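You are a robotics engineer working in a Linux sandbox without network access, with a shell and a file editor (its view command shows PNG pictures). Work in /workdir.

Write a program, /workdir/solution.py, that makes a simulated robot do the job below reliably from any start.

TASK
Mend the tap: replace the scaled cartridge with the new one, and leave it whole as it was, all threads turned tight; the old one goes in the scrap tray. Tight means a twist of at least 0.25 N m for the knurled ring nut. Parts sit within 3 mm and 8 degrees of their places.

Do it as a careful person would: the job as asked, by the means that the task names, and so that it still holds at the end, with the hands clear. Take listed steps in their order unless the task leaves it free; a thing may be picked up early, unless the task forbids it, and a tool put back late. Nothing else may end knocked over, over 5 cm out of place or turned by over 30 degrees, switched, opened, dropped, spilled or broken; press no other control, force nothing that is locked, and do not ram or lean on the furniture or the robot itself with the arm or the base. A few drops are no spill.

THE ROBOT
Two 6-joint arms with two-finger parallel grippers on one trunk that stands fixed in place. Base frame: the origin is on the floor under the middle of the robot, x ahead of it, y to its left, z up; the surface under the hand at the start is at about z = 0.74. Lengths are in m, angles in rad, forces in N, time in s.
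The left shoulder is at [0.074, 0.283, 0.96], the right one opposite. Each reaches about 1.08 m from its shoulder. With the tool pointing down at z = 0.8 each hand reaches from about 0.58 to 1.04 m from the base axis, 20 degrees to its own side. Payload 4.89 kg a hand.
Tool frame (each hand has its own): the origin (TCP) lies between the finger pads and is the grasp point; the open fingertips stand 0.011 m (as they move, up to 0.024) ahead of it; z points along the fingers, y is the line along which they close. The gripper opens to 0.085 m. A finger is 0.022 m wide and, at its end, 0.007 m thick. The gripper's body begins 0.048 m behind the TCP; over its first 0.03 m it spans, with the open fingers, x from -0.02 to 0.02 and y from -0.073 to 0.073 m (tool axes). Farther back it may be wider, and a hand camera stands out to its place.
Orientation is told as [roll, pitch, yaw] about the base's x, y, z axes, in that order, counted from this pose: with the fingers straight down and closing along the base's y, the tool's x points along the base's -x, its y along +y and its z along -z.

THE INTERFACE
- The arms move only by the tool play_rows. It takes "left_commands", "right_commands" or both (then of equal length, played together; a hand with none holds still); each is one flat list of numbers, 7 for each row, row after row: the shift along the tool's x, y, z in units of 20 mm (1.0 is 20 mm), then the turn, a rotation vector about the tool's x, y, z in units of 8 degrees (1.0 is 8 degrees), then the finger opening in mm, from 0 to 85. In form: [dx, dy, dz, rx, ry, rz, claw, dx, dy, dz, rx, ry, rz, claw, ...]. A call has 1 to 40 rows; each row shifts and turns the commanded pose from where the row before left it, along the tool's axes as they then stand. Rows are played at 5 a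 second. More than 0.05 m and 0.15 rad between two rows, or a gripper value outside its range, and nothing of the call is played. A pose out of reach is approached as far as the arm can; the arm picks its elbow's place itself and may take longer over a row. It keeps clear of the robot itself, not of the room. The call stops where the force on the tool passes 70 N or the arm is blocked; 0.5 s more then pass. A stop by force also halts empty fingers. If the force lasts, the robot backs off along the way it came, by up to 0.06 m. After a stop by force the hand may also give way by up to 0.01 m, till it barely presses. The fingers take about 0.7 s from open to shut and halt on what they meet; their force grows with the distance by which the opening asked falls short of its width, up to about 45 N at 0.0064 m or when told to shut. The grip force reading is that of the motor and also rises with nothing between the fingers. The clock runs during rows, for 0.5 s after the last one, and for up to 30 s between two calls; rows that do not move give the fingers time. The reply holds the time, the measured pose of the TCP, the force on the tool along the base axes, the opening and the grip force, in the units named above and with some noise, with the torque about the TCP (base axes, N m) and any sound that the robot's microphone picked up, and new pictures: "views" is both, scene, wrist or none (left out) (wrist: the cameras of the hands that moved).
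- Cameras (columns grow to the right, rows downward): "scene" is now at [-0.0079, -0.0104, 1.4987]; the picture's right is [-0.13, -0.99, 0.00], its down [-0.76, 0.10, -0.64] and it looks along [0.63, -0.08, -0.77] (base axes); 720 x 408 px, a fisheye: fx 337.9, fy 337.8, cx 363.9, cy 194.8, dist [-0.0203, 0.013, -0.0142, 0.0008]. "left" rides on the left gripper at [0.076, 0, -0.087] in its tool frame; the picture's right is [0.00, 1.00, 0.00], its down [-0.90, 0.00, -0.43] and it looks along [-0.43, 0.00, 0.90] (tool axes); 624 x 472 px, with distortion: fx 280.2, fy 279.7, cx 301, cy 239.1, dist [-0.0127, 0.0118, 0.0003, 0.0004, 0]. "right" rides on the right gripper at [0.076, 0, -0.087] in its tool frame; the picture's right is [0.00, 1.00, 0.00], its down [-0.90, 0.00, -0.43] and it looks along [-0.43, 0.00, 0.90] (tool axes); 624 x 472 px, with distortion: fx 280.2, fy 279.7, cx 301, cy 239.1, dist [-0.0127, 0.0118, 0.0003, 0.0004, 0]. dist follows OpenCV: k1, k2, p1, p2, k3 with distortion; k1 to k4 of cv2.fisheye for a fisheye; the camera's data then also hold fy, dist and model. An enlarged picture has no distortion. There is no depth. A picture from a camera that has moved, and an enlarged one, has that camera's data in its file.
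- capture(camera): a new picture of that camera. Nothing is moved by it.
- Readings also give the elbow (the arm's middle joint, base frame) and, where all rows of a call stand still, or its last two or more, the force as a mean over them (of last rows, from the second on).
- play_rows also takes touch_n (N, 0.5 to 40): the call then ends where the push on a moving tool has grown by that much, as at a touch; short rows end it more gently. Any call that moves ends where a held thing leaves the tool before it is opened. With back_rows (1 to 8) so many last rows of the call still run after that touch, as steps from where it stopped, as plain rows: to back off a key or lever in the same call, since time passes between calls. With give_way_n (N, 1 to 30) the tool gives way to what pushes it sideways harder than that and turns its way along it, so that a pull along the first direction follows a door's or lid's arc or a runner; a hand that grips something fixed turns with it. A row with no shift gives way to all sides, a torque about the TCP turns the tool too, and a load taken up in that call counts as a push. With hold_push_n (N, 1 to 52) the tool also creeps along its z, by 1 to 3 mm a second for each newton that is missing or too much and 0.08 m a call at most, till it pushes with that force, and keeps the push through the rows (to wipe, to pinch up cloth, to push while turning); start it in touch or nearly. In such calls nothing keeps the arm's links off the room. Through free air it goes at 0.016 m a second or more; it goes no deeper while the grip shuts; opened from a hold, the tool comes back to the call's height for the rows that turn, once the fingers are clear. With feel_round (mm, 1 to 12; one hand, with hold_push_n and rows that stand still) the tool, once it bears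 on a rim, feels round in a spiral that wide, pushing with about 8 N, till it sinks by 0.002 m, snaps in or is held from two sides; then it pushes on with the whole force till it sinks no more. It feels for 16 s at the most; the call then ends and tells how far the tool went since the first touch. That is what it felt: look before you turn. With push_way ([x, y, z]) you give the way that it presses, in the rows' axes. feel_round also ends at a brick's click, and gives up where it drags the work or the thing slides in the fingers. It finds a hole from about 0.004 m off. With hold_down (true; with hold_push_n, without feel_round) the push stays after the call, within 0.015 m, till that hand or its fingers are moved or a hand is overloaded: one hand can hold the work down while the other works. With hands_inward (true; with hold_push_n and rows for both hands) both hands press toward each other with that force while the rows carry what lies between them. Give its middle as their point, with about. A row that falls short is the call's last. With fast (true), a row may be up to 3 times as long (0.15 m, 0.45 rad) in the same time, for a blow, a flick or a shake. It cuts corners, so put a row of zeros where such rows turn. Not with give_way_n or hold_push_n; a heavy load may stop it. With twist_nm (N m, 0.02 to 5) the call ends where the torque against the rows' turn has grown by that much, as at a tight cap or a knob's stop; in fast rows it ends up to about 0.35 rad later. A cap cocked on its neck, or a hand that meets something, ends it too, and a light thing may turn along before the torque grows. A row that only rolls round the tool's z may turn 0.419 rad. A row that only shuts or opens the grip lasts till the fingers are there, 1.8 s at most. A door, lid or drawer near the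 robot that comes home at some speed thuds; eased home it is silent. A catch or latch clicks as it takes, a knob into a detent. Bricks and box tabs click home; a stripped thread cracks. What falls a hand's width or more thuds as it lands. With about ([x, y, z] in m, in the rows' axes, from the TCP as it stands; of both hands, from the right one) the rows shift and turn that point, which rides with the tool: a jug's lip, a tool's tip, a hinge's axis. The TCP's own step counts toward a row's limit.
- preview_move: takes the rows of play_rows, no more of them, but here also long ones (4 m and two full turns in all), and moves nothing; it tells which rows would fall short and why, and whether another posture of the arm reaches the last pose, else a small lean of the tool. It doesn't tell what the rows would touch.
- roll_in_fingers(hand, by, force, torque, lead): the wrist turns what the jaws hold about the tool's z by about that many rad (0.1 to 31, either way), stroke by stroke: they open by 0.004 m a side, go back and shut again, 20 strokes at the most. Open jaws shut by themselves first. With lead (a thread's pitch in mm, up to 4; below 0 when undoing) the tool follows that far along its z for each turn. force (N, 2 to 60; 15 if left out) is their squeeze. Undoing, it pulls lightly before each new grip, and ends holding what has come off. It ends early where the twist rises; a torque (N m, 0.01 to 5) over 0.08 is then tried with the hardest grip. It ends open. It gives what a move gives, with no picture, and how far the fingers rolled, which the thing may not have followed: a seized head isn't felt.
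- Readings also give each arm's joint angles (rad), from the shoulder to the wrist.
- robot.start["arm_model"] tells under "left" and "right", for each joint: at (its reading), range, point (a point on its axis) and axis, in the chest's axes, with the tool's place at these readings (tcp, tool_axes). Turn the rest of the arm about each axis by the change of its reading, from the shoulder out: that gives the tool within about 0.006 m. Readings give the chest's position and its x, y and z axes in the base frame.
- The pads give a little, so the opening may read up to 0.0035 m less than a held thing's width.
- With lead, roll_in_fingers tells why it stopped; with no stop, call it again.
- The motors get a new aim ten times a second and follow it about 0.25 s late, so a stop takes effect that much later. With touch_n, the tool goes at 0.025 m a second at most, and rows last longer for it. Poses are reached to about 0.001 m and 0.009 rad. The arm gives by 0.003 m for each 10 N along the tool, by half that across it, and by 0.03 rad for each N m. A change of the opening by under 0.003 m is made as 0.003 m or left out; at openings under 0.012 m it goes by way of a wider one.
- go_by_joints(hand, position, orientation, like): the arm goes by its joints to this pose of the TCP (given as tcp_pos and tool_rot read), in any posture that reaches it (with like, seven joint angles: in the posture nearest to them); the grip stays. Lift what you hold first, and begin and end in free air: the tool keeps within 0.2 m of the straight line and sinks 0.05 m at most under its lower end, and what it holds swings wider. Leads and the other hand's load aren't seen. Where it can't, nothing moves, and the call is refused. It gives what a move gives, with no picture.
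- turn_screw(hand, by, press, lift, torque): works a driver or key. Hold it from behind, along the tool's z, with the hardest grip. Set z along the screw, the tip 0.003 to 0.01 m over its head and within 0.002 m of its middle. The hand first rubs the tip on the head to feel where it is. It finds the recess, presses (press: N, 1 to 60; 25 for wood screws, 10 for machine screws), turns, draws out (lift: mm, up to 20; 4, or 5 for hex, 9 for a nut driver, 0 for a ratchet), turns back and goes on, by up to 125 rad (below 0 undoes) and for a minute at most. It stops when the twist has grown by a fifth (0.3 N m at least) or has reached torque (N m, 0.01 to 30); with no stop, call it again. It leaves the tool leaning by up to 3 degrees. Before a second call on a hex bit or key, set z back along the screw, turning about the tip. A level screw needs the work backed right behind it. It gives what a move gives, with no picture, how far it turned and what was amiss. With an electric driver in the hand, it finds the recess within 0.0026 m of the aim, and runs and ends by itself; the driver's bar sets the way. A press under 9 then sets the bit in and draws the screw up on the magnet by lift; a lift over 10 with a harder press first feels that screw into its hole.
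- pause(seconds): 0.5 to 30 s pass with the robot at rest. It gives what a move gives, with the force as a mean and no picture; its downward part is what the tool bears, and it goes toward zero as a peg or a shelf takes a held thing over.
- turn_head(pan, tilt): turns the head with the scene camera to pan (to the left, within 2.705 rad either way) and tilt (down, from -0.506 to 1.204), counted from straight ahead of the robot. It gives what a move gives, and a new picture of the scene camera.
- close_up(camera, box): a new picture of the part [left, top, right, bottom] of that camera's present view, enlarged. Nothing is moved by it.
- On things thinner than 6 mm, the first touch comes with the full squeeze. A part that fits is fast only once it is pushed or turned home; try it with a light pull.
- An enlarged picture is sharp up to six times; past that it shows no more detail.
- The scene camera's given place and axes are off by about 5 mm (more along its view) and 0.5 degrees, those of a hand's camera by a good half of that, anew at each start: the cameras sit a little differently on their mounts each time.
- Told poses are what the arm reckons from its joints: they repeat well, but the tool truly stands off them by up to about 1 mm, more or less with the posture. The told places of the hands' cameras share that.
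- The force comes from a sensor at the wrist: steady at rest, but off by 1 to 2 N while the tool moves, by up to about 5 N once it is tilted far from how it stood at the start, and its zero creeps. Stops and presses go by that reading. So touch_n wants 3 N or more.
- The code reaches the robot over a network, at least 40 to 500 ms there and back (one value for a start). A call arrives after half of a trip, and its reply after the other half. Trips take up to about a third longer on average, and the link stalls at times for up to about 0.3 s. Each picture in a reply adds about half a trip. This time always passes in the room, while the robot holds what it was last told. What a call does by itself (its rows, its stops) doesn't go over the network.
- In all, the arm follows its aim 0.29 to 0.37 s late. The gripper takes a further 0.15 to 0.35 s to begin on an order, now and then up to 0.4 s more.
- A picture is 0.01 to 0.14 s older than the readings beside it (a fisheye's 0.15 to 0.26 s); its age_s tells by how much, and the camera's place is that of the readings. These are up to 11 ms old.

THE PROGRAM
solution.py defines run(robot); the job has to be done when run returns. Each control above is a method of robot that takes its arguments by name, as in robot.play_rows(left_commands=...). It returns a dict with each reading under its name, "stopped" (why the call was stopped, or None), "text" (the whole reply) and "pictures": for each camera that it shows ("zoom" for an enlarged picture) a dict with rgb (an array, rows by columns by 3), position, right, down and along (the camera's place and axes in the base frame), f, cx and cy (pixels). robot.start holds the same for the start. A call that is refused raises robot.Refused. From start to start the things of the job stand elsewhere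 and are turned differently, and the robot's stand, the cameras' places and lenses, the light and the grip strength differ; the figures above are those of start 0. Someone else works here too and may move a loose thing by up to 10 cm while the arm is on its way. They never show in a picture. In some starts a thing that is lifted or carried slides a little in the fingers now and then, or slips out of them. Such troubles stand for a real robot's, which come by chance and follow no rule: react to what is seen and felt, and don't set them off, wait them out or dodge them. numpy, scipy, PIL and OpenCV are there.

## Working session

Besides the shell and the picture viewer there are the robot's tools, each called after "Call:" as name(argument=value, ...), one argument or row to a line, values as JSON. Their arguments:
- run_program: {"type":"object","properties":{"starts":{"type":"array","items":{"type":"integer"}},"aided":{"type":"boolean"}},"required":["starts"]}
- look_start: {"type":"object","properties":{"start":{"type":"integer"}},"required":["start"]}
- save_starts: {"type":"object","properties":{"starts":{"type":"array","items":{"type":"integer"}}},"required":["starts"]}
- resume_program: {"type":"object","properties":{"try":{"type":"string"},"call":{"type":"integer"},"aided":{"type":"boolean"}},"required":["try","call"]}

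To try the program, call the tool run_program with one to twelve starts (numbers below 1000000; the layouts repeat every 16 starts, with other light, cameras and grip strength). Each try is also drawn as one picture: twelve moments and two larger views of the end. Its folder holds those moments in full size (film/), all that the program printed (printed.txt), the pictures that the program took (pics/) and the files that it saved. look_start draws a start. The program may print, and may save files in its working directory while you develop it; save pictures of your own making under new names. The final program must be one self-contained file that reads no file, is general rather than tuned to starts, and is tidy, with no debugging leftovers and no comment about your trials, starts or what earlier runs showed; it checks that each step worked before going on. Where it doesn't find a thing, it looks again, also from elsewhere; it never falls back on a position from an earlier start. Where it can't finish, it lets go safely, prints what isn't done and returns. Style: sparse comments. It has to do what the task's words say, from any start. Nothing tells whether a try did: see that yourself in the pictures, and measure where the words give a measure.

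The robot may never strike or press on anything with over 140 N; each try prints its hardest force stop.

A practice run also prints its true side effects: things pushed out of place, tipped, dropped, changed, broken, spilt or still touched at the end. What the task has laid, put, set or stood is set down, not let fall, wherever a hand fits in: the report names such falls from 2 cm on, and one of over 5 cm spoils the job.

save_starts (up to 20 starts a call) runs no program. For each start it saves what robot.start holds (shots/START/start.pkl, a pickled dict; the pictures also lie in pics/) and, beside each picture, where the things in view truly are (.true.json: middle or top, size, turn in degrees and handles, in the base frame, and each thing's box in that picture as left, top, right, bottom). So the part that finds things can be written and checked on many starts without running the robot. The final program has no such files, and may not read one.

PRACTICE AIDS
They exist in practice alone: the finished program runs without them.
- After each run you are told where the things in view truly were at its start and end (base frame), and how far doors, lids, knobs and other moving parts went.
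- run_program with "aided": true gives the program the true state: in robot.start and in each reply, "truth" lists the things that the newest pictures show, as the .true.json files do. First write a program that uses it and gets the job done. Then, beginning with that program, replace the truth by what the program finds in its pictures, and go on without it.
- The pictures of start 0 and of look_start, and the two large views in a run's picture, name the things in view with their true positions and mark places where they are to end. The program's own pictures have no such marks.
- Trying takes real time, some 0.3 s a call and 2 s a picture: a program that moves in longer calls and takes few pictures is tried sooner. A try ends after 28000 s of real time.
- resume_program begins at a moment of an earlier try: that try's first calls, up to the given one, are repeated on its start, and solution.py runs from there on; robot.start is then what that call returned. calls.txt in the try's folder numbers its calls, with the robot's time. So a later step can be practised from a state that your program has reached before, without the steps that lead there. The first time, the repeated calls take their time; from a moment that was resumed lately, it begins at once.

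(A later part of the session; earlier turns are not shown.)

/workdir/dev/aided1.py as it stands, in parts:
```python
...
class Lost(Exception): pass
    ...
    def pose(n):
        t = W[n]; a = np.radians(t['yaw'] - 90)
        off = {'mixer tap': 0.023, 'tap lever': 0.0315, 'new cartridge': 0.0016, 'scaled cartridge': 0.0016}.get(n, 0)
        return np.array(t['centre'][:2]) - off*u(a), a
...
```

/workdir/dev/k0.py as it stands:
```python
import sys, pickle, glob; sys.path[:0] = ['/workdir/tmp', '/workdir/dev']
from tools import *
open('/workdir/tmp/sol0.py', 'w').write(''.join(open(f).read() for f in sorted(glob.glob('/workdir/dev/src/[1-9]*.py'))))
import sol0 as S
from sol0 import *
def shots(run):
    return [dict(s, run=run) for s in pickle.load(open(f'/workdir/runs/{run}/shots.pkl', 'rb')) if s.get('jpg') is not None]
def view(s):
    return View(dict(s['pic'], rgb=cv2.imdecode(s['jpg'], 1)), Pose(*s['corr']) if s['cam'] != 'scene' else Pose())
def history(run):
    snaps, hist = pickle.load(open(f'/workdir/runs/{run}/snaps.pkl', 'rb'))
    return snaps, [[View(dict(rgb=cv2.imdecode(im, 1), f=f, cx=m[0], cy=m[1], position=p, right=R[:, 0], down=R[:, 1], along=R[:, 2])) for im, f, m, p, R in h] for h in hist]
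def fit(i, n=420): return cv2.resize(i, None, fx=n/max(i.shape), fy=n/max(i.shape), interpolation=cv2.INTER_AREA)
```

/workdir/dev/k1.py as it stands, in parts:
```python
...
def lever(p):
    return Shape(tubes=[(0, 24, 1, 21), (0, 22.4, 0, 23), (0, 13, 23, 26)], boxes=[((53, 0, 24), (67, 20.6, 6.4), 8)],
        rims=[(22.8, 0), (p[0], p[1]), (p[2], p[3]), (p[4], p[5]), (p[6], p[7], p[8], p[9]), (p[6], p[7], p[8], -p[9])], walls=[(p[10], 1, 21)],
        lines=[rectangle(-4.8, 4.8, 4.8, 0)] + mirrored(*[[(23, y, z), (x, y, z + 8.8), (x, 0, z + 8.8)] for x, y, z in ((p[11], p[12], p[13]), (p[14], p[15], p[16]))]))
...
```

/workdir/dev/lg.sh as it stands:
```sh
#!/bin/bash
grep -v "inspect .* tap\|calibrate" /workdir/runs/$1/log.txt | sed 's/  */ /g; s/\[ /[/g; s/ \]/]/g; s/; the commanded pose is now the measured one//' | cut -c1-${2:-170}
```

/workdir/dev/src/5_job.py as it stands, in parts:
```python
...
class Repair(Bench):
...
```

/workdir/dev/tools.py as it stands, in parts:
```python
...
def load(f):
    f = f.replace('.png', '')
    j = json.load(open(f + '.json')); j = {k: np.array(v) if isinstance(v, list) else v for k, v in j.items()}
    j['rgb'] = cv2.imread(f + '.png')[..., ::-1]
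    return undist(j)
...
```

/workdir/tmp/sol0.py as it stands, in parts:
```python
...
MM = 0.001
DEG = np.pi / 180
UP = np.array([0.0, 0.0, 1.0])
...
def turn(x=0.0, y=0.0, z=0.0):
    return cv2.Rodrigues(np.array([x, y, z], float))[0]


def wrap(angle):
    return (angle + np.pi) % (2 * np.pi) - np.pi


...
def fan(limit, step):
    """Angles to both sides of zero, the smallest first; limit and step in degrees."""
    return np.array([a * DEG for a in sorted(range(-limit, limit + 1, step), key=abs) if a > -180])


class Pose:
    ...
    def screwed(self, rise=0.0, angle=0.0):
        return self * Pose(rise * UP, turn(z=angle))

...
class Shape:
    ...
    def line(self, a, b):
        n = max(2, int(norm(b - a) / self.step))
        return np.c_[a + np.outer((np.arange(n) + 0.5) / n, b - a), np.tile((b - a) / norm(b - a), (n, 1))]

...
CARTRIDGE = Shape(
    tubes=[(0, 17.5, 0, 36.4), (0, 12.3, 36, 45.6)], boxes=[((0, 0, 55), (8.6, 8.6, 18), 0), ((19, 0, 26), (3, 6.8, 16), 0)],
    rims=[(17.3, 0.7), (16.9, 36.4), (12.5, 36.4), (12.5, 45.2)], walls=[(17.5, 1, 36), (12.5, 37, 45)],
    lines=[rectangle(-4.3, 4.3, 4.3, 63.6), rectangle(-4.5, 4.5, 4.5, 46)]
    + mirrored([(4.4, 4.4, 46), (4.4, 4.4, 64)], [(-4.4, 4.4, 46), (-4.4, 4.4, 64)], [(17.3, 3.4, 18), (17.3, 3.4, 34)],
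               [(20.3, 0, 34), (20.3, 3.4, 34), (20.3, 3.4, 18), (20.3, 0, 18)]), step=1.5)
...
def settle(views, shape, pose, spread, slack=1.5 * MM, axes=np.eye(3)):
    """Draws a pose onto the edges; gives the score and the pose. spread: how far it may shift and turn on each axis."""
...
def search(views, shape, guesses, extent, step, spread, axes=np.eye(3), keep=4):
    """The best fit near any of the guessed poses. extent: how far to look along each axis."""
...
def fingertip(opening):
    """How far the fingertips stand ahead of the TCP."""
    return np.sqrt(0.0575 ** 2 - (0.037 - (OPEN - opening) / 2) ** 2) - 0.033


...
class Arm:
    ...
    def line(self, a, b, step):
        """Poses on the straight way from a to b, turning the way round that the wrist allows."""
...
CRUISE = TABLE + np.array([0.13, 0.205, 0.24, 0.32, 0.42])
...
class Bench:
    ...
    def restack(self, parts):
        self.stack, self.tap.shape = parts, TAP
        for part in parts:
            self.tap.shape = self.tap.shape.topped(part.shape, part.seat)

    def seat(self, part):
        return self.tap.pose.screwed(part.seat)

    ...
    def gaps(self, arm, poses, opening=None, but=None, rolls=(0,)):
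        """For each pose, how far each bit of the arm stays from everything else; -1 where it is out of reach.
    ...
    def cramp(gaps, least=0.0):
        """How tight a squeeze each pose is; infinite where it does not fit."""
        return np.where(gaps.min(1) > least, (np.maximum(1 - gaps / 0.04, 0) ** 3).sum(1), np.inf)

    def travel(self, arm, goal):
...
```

```bash
cd /workdir; grep END runs/034_*/log.txt; free -m; dmesg 2>/dev/null | tail -5; cat /sys/fs/cgroup/memory.max /sys/fs/cgroup/memory.events 2>/dev/null; ls -la runs/034_start49; python -c "
import cv2
for n in (335,336,337): print(cv2.imread(f'runs/034_start49/pics/{n}_zoom.png').shape)"; df -h /workdir
```

```text
runs/034_start38/log.txt:[388 858s] END cpu 42
runs/034_start39/log.txt:[393 836s] END cpu 46
runs/034_start43/log.txt:[114 199s] END cpu 15
runs/034_start44/log.txt:[361 782s] END cpu 40
runs/034_start45/log.txt:[396 780s] END cpu 52
runs/034_start46/log.txt:[496 898s] END cpu 50
runs/034_start48/log.txt:[381 732s] END cpu 41
               total        used        free      shared  buff/cache   available
Mem:            3984         331        3585          13         290        3653
Swap:              0           0           0
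total 1700
drwxr-xr-x  4 agent agent    4096 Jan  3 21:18 .
drwxr-xr-x 62 agent agent    4096 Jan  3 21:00 ..
-rw-r--r--  1 agent agent    7180 Jan  1  1970 calls.txt
drwxr-xr-x  2 agent agent    4096 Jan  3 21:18 film
-rw-r--r--  1 agent agent 1577115 Jan  1  1970 film.png
-rw-r--r--  1 agent agent    6939 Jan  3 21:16 log.txt
drwxr-xr-x  2 agent agent    4096 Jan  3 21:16 pics
-rw-r--r--  1 agent agent       0 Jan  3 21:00 printed.txt
-rw-r--r--  1 agent agent   43296 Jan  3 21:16 rows.txt
-rw-r--r--  1 agent agent   75394 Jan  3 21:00 solution.py
Filesystem      Size  Used Avail Use% Mounted on
/dev/vda        252G  2.2G   79G   3% /[ WARN:0@0.010] global loadsave.cpp:275 findDecoder imread_('runs/034_start49/pics/335_zoom.png'): can't open/read file: check file path/integrity
Traceback (most recent call last):
  File "<string>", line 3, in <module>
    for n in (335,336,337): print(cv2.imread(f'runs/034_start49/pics/{n}_zoom.png').shape)
                                  ^^^^^^^^^^^^^^^^^^^^^^^^^^^^^^^^^^^^^^^^^^^^^^^^^^^^^^^
AttributeError: 'NoneType' object has no attribute 'shape'
```

```bash
cd /workdir; cat dev/state.py; cat >> dev/k0.py <<'EOF'
def job_at(run, n):
    snaps, hist = history(run); s = snaps[n]
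    class R:
        class Refused(Exception): pass
        start = pickle.load(open('/workdir/shots/0/start.pkl', 'rb'))
    job = Repair(R); T = {t.name: t for t in (job.tap, job.tray, job.dish, job.leaflet, *job.parts)}
    for k, p in s['things'].items(): T[k].pose = p and Pose(*p)
    for arm, a in zip(job.arms, s['arms']):
        arm.aim, arm.claw, arm.load, arm.held, arm.correction = Pose(*a['aim']), a['claw'], T.get(a['load']), a['held'] and Pose(*a['held']), Pose(*a['correction']); arm.pose = arm.aim
    job.restack([T[n] for n in s['stack']]); job.from_clutter = np.float64(s['clutter']); job.history = hist[:s['history']]
    return job
EOF
cat > dev/k7.py <<'EOF'
import sys; sys.path.insert(0,'dev')
from k0 import *
np.set_printoptions(precision=3,suppress=True,linewidth=200)
job=job_at('034_start43',8); L,R=job.arms
print(job.leaflet.pose.p, job.leaflet.pose.yaw/DEG)
R.aim=job.seat(job.lever).screwed(job.lever.hold); R.claw=0; L.claw=0
tips = [(a,lean,roll,job.tap.pose.screwed(0.03, a) * Pose([-0.05, 0, 0], turn(y=-lean * DEG)).screwed(fingertip(0) + 0.005, roll)) for a in fan(180, 15) for lean in (35, 45) for roll in fan(90,45)]
poses=[t[-1] for t in tips]
cr=sum(job.cramp(job.gaps(L, [pose.screwed(back) for pose in poses], rolls=fan(180, 30))) for back in (0, 0.06))
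L.follow=lambda rows:None
for i in np.argsort(cr)[:25]:
    if np.isinf(cr[i]): break
    try: job.travel(L,poses[i].screwed(.06)); ok=True
    except Setback: ok=False
    g=job.gaps(L,[poses[i].screwed(.06)])[0]
    print(round(tips[i][0]/DEG),tips[i][1],round(tips[i][2]/DEG),round(cr[i],2),ok,g.min().round(3),g.argmin())
p=poses[cr.argmin()].screwed(.06)
for z in CRUISE:
    rows=L.line(L.aim,p+(z-p.p[2])*UP,.03)+L.line(p+(z-p.p[2])*UP,p,.03); g=job.gaps(L,rows); print(z,g.min(1),g.argmin(1))
EOF
python dev/k7.py
```

```text
import sys, pickle, base64
snaps, hist = pickle.load(open(f'/workdir/runs/{sys.argv[1]}/snaps.pkl', 'rb'))
if len(sys.argv) < 3: print(list(snaps)); sys.exit()
n = int(sys.argv[2]); s = snaps[n]
print('\nSTATE =', base64.b64encode(pickle.dumps((n, s, hist[:s['history']]))))
[0.418 0.176 0.74 ] 5.095828203256994
30 35 45 2.82 False 0.04 44
-75 35 45 2.83 True 0.052 33
-75 35 -45 2.83 True 0.052 26
-45 35 -45 2.83 True 0.052 26
-45 35 45 2.83 True 0.052 33
-105 35 -45 2.83 True 0.052 26
-45 35 0 2.83 True 0.052 26
-75 35 0 2.83 True 0.052 26
-105 35 45 2.83 True 0.052 33
-105 35 0 2.83 True 0.052 26
-30 35 -45 2.83 True 0.036 23
-90 35 -45 2.83 True 0.052 26
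-90 35 45 2.83 True 0.052 33
30 35 -45 2.83 True 0.043 22
30 35 0 2.84 True 0.042 44
-60 35 -45 2.84 True 0.052 26
-60 35 45 2.84 True 0.052 33
-60 35 0 2.84 True 0.052 26
-90 35 0 2.84 True 0.052 26
-30 35 45 2.84 True 0.036 23
-30 35 0 2.85 True 0.036 23
-75 35 -90 2.9 True 0.05 31
-75 35 90 2.9 True 0.05 38
-45 35 90 2.9 True 0.055 32
-45 35 -90 2.9 True 0.055 25
0.87 [ 0.168  0.168  0.168  0.168  0.168  0.168  0.168  0.168  0.168  0.168  0.162  0.136  0.107  0.078  0.05   0.022 -0.003 -0.022 -0.022 -0.003  0.019  0.042  0.04 ] [ 0  0  0  0  0  0  0  0  0  0 38 37 37 37 37 38 38 38 38 38 40 40 44]
0.945 [ 0.168  0.168  0.168  0.168  0.168  0.168  0.168  0.168  0.168  0.168  0.145  0.117  0.092  0.068  0.047  0.023 -0.003 -0.021 -0.02  -0.     0.02   0.025  0.034  0.043  0.04 ] [ 0  0  0  0  0  0  0  0  0  0 38 38 38 38 38 37 37 37 37 37 42 24 24 40 44]
0.98 [ 0.168  0.168  0.168  0.168  0.168  0.168  0.168  0.168  0.168  0.168  0.145  0.116  0.089  0.063  0.038  0.016 -0.001 -0.014 -0.028 -0.014  0.     0.016  0.024  0.032  0.042  0.04 ] [ 0  0  0  0  0  0  0  0  0  0 38 38 38 38 38 38 38 36 36 41 41 41 24 24 40 44]
1.06 [ 0.168  0.168  0.168  0.168  0.168  0.168  0.168  0.168  0.168  0.165  0.135  0.104  0.075  0.045  0.017 -0.012 -0.039 -0.063 -0.064 -0.04  -0.028 -0.013  0.001  0.016  0.024  0.032  0.042  0.04 ] [ 0  0  0  0  0  0  0  0  0 38 38 38 38 38 38 38 38 38 38 38 38 40 41 41 24 24 40 44]
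1.16 [ 0.168  0.168  0.168  0.168  0.168  0.168  0.168  0.168  0.168  0.168  0.151  0.123  0.096  0.07   0.046  0.023  0.003 -0.023 -0.049 -0.062 -0.058 -0.049 -0.042 -0.035 -0.019 -0.003  0.012  0.023
  0.031  0.041  0.04 ] [ 0  0  0  0  0  0  0  0  0  0 37 37 37 37 37 37 36 36 34 28 36 37 39 38 40 41 41 24 24 40 44]
```

```bash
cd /workdir; dev/lg.sh 034_start46 200 | sed -n 24,72p; grep -h "check_load.*cartridge" runs/034_*/log.txt | sed 's/  */ /g; s/\[ /[/g; s/ \]/]/g' | cut -c1-200
```

```text
[87 150s] measure_tap left err [-0.4 0.1 0.] yaw -0.5 tilt 0.0/0 at [797.1 17.] -47.5 
[87 150s] choose_grip ring nut left [797.1 17. 879.] yaw -47 tilt 0 0.02 
[94 166s] press right z 0.7958 F 14.6
[95 168s] press right z 0.7958 F 14.4
[100 178s] press right z 0.7958 F 14.4
[105 189s] press right z 0.7958 F 14.4
[110 200s] press right z 0.7958 F 14.3
[120 220s] ! {'stopped': 'stopped in row 4 (left hand): the held thing left the tool'}
[120 220s] PRINT Setback: the ring nut slipped out of the fingers
[129 232s] == seek ring nut
[129 232s] likely_places ring nut [(0.8, 0.02), (0.84, -0.17), (0.83, 0.22), (0.82, 0.13), (0.91, 0.01), (0.87, 0.03), (0.84, -0.03), (0.82, 0.08), (0.78, -0.05), (0.75, 0.07), (0.73, 0.0), (0.84, -0.
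[137 251s] look_for ring nut [797. 17.] 0.47 (0.47) err [-0.1 0.1 -0.3] yaw -119.5 tilt 0.5/0 
[137 251s] == take_off ring nut
[137 251s] choose_grip ring nut left [796.9 17. 885.3] yaw -17 tilt 0 0.02 
[143 260s] inspect left ring nut 0.50 err [-0.4 -0. -0.3] yaw -119.6 tilt 0.3/0 
[143 260s] choose_grip ring nut left [796.6 17. 885.3] yaw -18 tilt 0 0.02 
[150 276s] press right z 0.7956 F 14.9
[151 277s] press right z 0.7956 F 14.6
[158 291s] press right z 0.7957 F 14.6
[170 318s] check_load left 0.60 seen [-0.5 0.2 -22.5] [0.1 -0.2 -30.] held [0. 0. -24.5] [0. 0. -30.] err [-0. 0.5 -2.5] yaw 88.6 tilt 0.3/0 
[172 322s] lower left -2.2 at [875. 225.1 762.3] 
[175 325s] glance left ring nut 0.66 err [0.2 0.1 -0.] yaw 88.5 tilt 0.1/0 off [0.2 0. 0.] 
[181 331s] == scrap old cartridge
[181 331s] choose_grip old cartridge right [797.1 17. 891.] yaw -47 tilt 0 0.02 
[187 343s] measure_tap right err [0.2 -0.4 0.] yaw -0.1 tilt 0.0/0 at [796.2 17.2] -46.1 
[187 343s] choose_grip old cartridge right [796.2 17.2 891.] yaw -46 tilt 0 0.02 
[197 362s] press left z 0.7958 F 17.7
[207 379s] glance right scrap tray 0.57 err [0.4 -1.1 26.7] yaw 90.5 tilt 0.2/0 off [-7.3 0.9 0.1] 
[208 379s] check_load right 0.51 seen [1. 0.4 -51.3] [0.1 -0.4 -0.2] held [0. 0. -51.] [0. 0. 0.] err [0.2 0.1 0.6] yaw 0.1 tilt 0.3/0 
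[210 386s] lower right 0.9 at [742.2 -242.3 795.1] 
[213 390s] glance right old cartridge 0.55 err [1.3 -1.2 -0.1] yaw 0.4 tilt 0.1/0 off [1.5 -1. 0.] 
[219 396s] == fit new cartridge
[219 396s] choose_grip new cartridge left [794.4 342.5 795.] yaw -75 tilt 0 0.02 
[225 410s] measure_tap left err [-0.2 -0. 0.] yaw -0.0 tilt 0.0/0 at [795.9 17.5] -46.0 
[225 410s] choose_grip new cartridge left [794.4 342.5 795.] yaw -75 tilt 0 0.02 
[230 420s] inspect left new cartridge 0.51 err [-2.3 0.7 1.7] yaw 90.1 tilt 0.4/0 
[236 431s] find_lug left new cartridge err [-0.1 0.3 0.7] yaw 0.2 tilt 0.0/0 
[236 431s] choose_grip new cartridge left [795.6 330.4 795.] yaw 35 tilt 0 0.02 
[241 445s] == offer left new cartridge
[244 449s] glance left tap 0.41 err [1.6 -1.5 -1.4] yaw 0.1 tilt 1.2/0 off [1.7 -1.5 0.1] 
[245 449s] check_load left 0.54 seen [-0.3 1.3 -50.5] [0.1 0. -1.6] held [0. 0. -51.] [0. 0. 0.] err [1.2 -0.8 -0.4] yaw 5.1 tilt 0.2/0 
[248 456s] lower left 21.9 at [796.3 16.9 912.9] 
[249 466s] ! {'stopped': 'stopped in row 2 (left hand): it sank and bears again, or is held from two sides'}
[249 466s] feel {"left joints allow a turn about the tool's z of": [2.443, -3.491], 'the left tool went since the first touch': [-0.0007, 0.0006, -0.0027]}
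[253 472s] press left z 0.8884 F 26.6
[261 482s] press left z 0.9343 F 27.4
[263 485s] press left z 0.9342 F 41.8
[265 487s] press left z 0.9341 F 56.9
[267 490s] PRINT Setback: the new cartridge is not seated
```

```bash
cd /workdir; for r in runs/034_* runs/030_* runs/026_*; do grep -A6 "== offer.*cartridge" $r/log.txt | grep "check_load\| lower" | sed 's/  */ /g; s/\[ /[/g; s/ \]/]/g; s/held.*err/err/; s/ at .*//' | cut -d']' -f2- | tr '\n' ' '; echo $r; done; grep -B1 -A3 "fit/pick left n=1 claw=30" runs/034_start46/rows.txt | head -6 | cut -c1-200
```

```text
 check_load left 0.60 seen [0.9 -0.5 -50.5] [0. 0.1 -2.2] err [-0.3 -0.7 -0.1] yaw -0.8 tilt 0.1/0   lower left 9.2 runs/034_start38
 check_load left 0.54 seen [0.9 -0.4 -51.7] [0.2 0.3 0.2] err [0.9 0.1 1.] yaw -0.4 tilt 0.2/0   lower left 9.7 runs/034_start39
runs/034_start43
 check_load left 0.55 seen [1.4 0.1 -50.6] [0.1 -0.1 1.4] err [0.5 0.1 0.4] yaw -0.0 tilt 0.1/1   lower left 8.8 runs/034_start44
 check_load left 0.55 seen [1.4 0.6 -51.7] [0.1 -0.4 1.4] err [0.4 0.2 0.6] yaw -0.2 tilt 0.3/0   lower left 9.1 runs/034_start45
 check_load left 0.54 seen [-0.3 1.3 -50.5] [0.1 0. -1.6] err [1.2 -0.8 -0.4] yaw 5.1 tilt 0.2/0   lower left 21.9  check_load left 0.55 seen [2.4 0.1 -51.7] [0.5 -4.4 2.6] err [-0.2 0.4 0.7] yaw 2.5 tilt 4.3/4   lower left 9.4 runs/034_start46
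 check_load left 0.55 seen [0.2 0.2 -51.4] [-0. 0.4 -4.9] err [0.5 0.1 1.1] yaw -0.4 tilt 0.5/0   lower left 8.6 runs/034_start48
 check_load left 0.58 seen [0.6 0. -51.1] [0.1 -0.1 -0.2] err [0.2 0. 0.8] yaw -0.1 tilt 0.1/0   lower left 9.2 runs/034_start49
 check_load left 0.61 seen [0.5 1.2 -50.2] [-0.2 0.2 -0.] err [0.5 -0.5 1.2] yaw -0.8 tilt 0.3/1   lower left 9.4 runs/030_start36
 check_load left 0.58 seen [0.3 -0.4 -50.9] [-0.2 -0.2 -0.] err [0.1 0.5 0.9] yaw -1.1 tilt 0.2/0   lower left 9.0 runs/030_start37
 check_load left 0.53 seen [1.4 0.4 -51.6] [-0. 0.1 -0.] err [-0.3 0.4 0.6] yaw 5.7 tilt 0.1/0   lower left 9.3  check_load left 0.56 seen [2. -0.3 -50.8] [-0.4 -3.3 -0.] err [0. 0. -0.1] yaw -0.2 tilt 3.2/4   lower left 8.3 runs/030_start39
 check_load left 0.54 seen [0.8 0.5 -51.] [-0.2 0.3 -0.] err [-0.2 0.2 0.4] yaw -0.6 tilt 0.2/1   lower left 9.0 runs/030_start40
 check_load left 0.57 seen [0.4 1. -51.5] [0.1 0.5 0.] err [-0.3 -0.5 0.3] yaw 0.2 tilt 0.0/0   lower left 22.9 runs/030_start41
 check_load left 0.56 seen [0.1 -0.4 -52.2] [0.1 -0. -0.] err [0.1 0.1 0.3] yaw -0.8 tilt 0.2/0   lower left 13.9 runs/030_start42
 check_load left 0.58 seen [1. 0.3 -51.6] [0.1 -0.2 0.] err [-0.4 0.4 0.5] yaw 0.5 tilt 0.1/0   lower left 9.6 runs/026_start32
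 check_load left 0.55 seen [1.4 0.7 -53.3] [0. -0.2 0.] err [1. 0.7 0.3] yaw 0.0 tilt 0.5/0   lower left 8.4 runs/026_start33
 check_load left 0.61 seen [1.4 0.8 -52.8] [0.3 -0.1 0.] err [-0.3 0.4 2.7] yaw 0.8 tilt 0.2/0   lower left 11.0  check_load left 0.59 seen [-0.7 -0.6 -53.6] [-0.1 1.9 0.] err [0.2 -0.5 0.5] yaw -0.2 tilt 2.0/2   lower left 15.7 runs/026_start35
 check_load left 0.59 seen [0.1 -0.1 -51.9] [-0.1 -0.1 0.] err [0. -1. 1.4] yaw 0.1 tilt 0.2/0   lower left 10.0 runs/026_start47
239 441.3 fit/pick left n=14 claw=55 [0.7964,0.3305,0.7948] [0.003,-0.002,0.611] [0.4,0.3,1.3] [-0.07,0.06,0.02] 0.0553 0.1 other [0.3, 0.7, -0.3] None
240 443.2 fit/pick left n=1 claw=30 [0.7963,0.3306,0.7938] [0.004,-0.002,0.62] [0.5,0.1,0.8] [-0.03,0.07,0.01] 0.0348 20.9 other [0.0, 0.5, -0.5] None
241 445.1 fit/pick left n=6 claw=30 [0.796,0.3306,0.8618] [0.004,-0.002,0.62] [0.5,0.2,0.4] [-0.05,0.07,0.0] 0.0348 21.1 other [0.3, 0.7, -0.5] None
242 448.2 fit/offer left n=11 claw=30 [0.7966,0.0169,0.9504] [0.001,0.002,-0.803] [0.9,1.1,0.3] [-0.18,0.14,0.01] 0.0348 20.2 other [0.4, 0.7, -0.1] None
243 449.1 fit/offer left n=1 claw=30 [0.797,0.0183,0.951] [0.003,0.0,-0.801] [0.5,0.5,-0.1] [-0.08,0.07,0.01] 0.0348 21.0 other [0.0, 1.1, -0.3] None
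```

```bash
cd /workdir; cat > dev/k6.py <<'EOF'
import sys; sys.path.insert(0,'dev')
from k0 import *
import glob
ims=[]
for run in sorted(glob.glob('runs/034_*')):
    run=run[5:]
    if run=='034_start49': continue
    for s in shots(run):
        if s['held'] and 'cartridge' in s['held'][0] and s['ctx'][-1]=='check_load' and s.get('jpg') is not None:
            v=view(s); aim=Pose(*s['hand'][:2]); held=Pose(*s['held'][1:])
            name='new cartridge' if 'new' in s['held'][0] else 'scaled cartridge'
            t=s['truth'][name]; ty=(t['yaw']-90)*DEG
            guesses=[aim*Pose(R=turn(y=l))*held.screwed(angle=a) for l in fan(24,4) for a in fan(0,8)]
            sc,p=search([v],CARTRIDGE,guesses,(0.014,0,0.018),MM,(0.005,0.0005,0.005,0.005,0.05,0.1),aim.R,keep=8)
            r=[settle([v],CARTRIDGE,p.screwed(angle=a),(0.005,0.0005,0.005,0.005,0.05,0.5),0.5*MM,aim.R) for a in fan(6,6)]
            print(run,s['n'],name,round(sc,2),'yaw err before',round(wrap((aim*held).yaw-ty)/DEG,1),'after',round(wrap(p.yaw-ty)/DEG,1),[(round(a,3),round(wrap(q.yaw-ty)/DEG,1)) for a,q in r])
            if run=='034_start46' and s['n']==245: ims.append(v.rgb)
cv2.imwrite('tmp/m.png',cv2.resize(ims[0][...,::-1],None,fx=1.3,fy=1.3))
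EOF
python dev/k6.py | sed 's/np.float64//g'
```

```text
034_start38 156 scaled cartridge 0.6 yaw err before 0.1 after 0.5 [((0.595), (0.6)), ((0.59), (-4.2)), ((0.595), (0.7))]
034_start38 186 new cartridge 0.6 yaw err before -0.8 after -3.2 [((0.6), (-3.4)), ((0.601), (-3.4)), ((0.58), (1.8))]
034_start39 161 scaled cartridge 0.55 yaw err before 4.8 after 4.9 [((0.548), (5.2)), ((0.563), (0.1)), ((0.549), (5.7))]
034_start39 188 new cartridge 0.54 yaw err before -0.2 after -0.2 [((0.534), (-0.7)), ((0.546), (-4.2)), ((0.549), (1.7))]
034_start44 153 scaled cartridge 0.58 yaw err before -0.2 after -0.0 [((0.574), (0.6)), ((0.578), (-4.6)), ((0.567), (1.8))]
034_start44 179 new cartridge 0.55 yaw err before -0.2 after 0.9 [((0.556), (1.7)), ((0.558), (-5.1)), ((0.551), (3.1))]
034_start45 156 scaled cartridge 0.58 yaw err before -0.1 after 1.9 [((0.581), (2.2)), ((0.579), (-4.9)), ((0.58), (2.2))]
034_start45 186 new cartridge 0.56 yaw err before -0.3 after 2.3 [((0.565), (2.7)), ((0.557), (-4.4)), ((0.561), (4.0))]
034_start46 208 scaled cartridge 0.51 yaw err before -0.1 after 0.2 [((0.513), (0.5)), ((0.518), (-1.7)), ((0.52), (1.9))]
034_start46 245 new cartridge 0.55 yaw err before 5.0 after 1.8 [((0.544), (0.5)), ((0.544), (0.5)), ((0.536), (4.7))]
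034_start46 309 new cartridge 0.55 yaw err before -0.0 after 2.7 [((0.558), (1.9)), ((0.564), (-0.3)), ((0.545), (6.2))]
034_start48 157 scaled cartridge 0.58 yaw err before 0.5 after -3.6 [((0.58), (-4.0)), ((0.58), (-4.0)), ((0.56), (1.3))]
034_start48 185 new cartridge 0.56 yaw err before 4.5 after -0.5 [((0.564), (-1.1)), ((0.564), (-1.2)), ((0.515), (5.9))]
```

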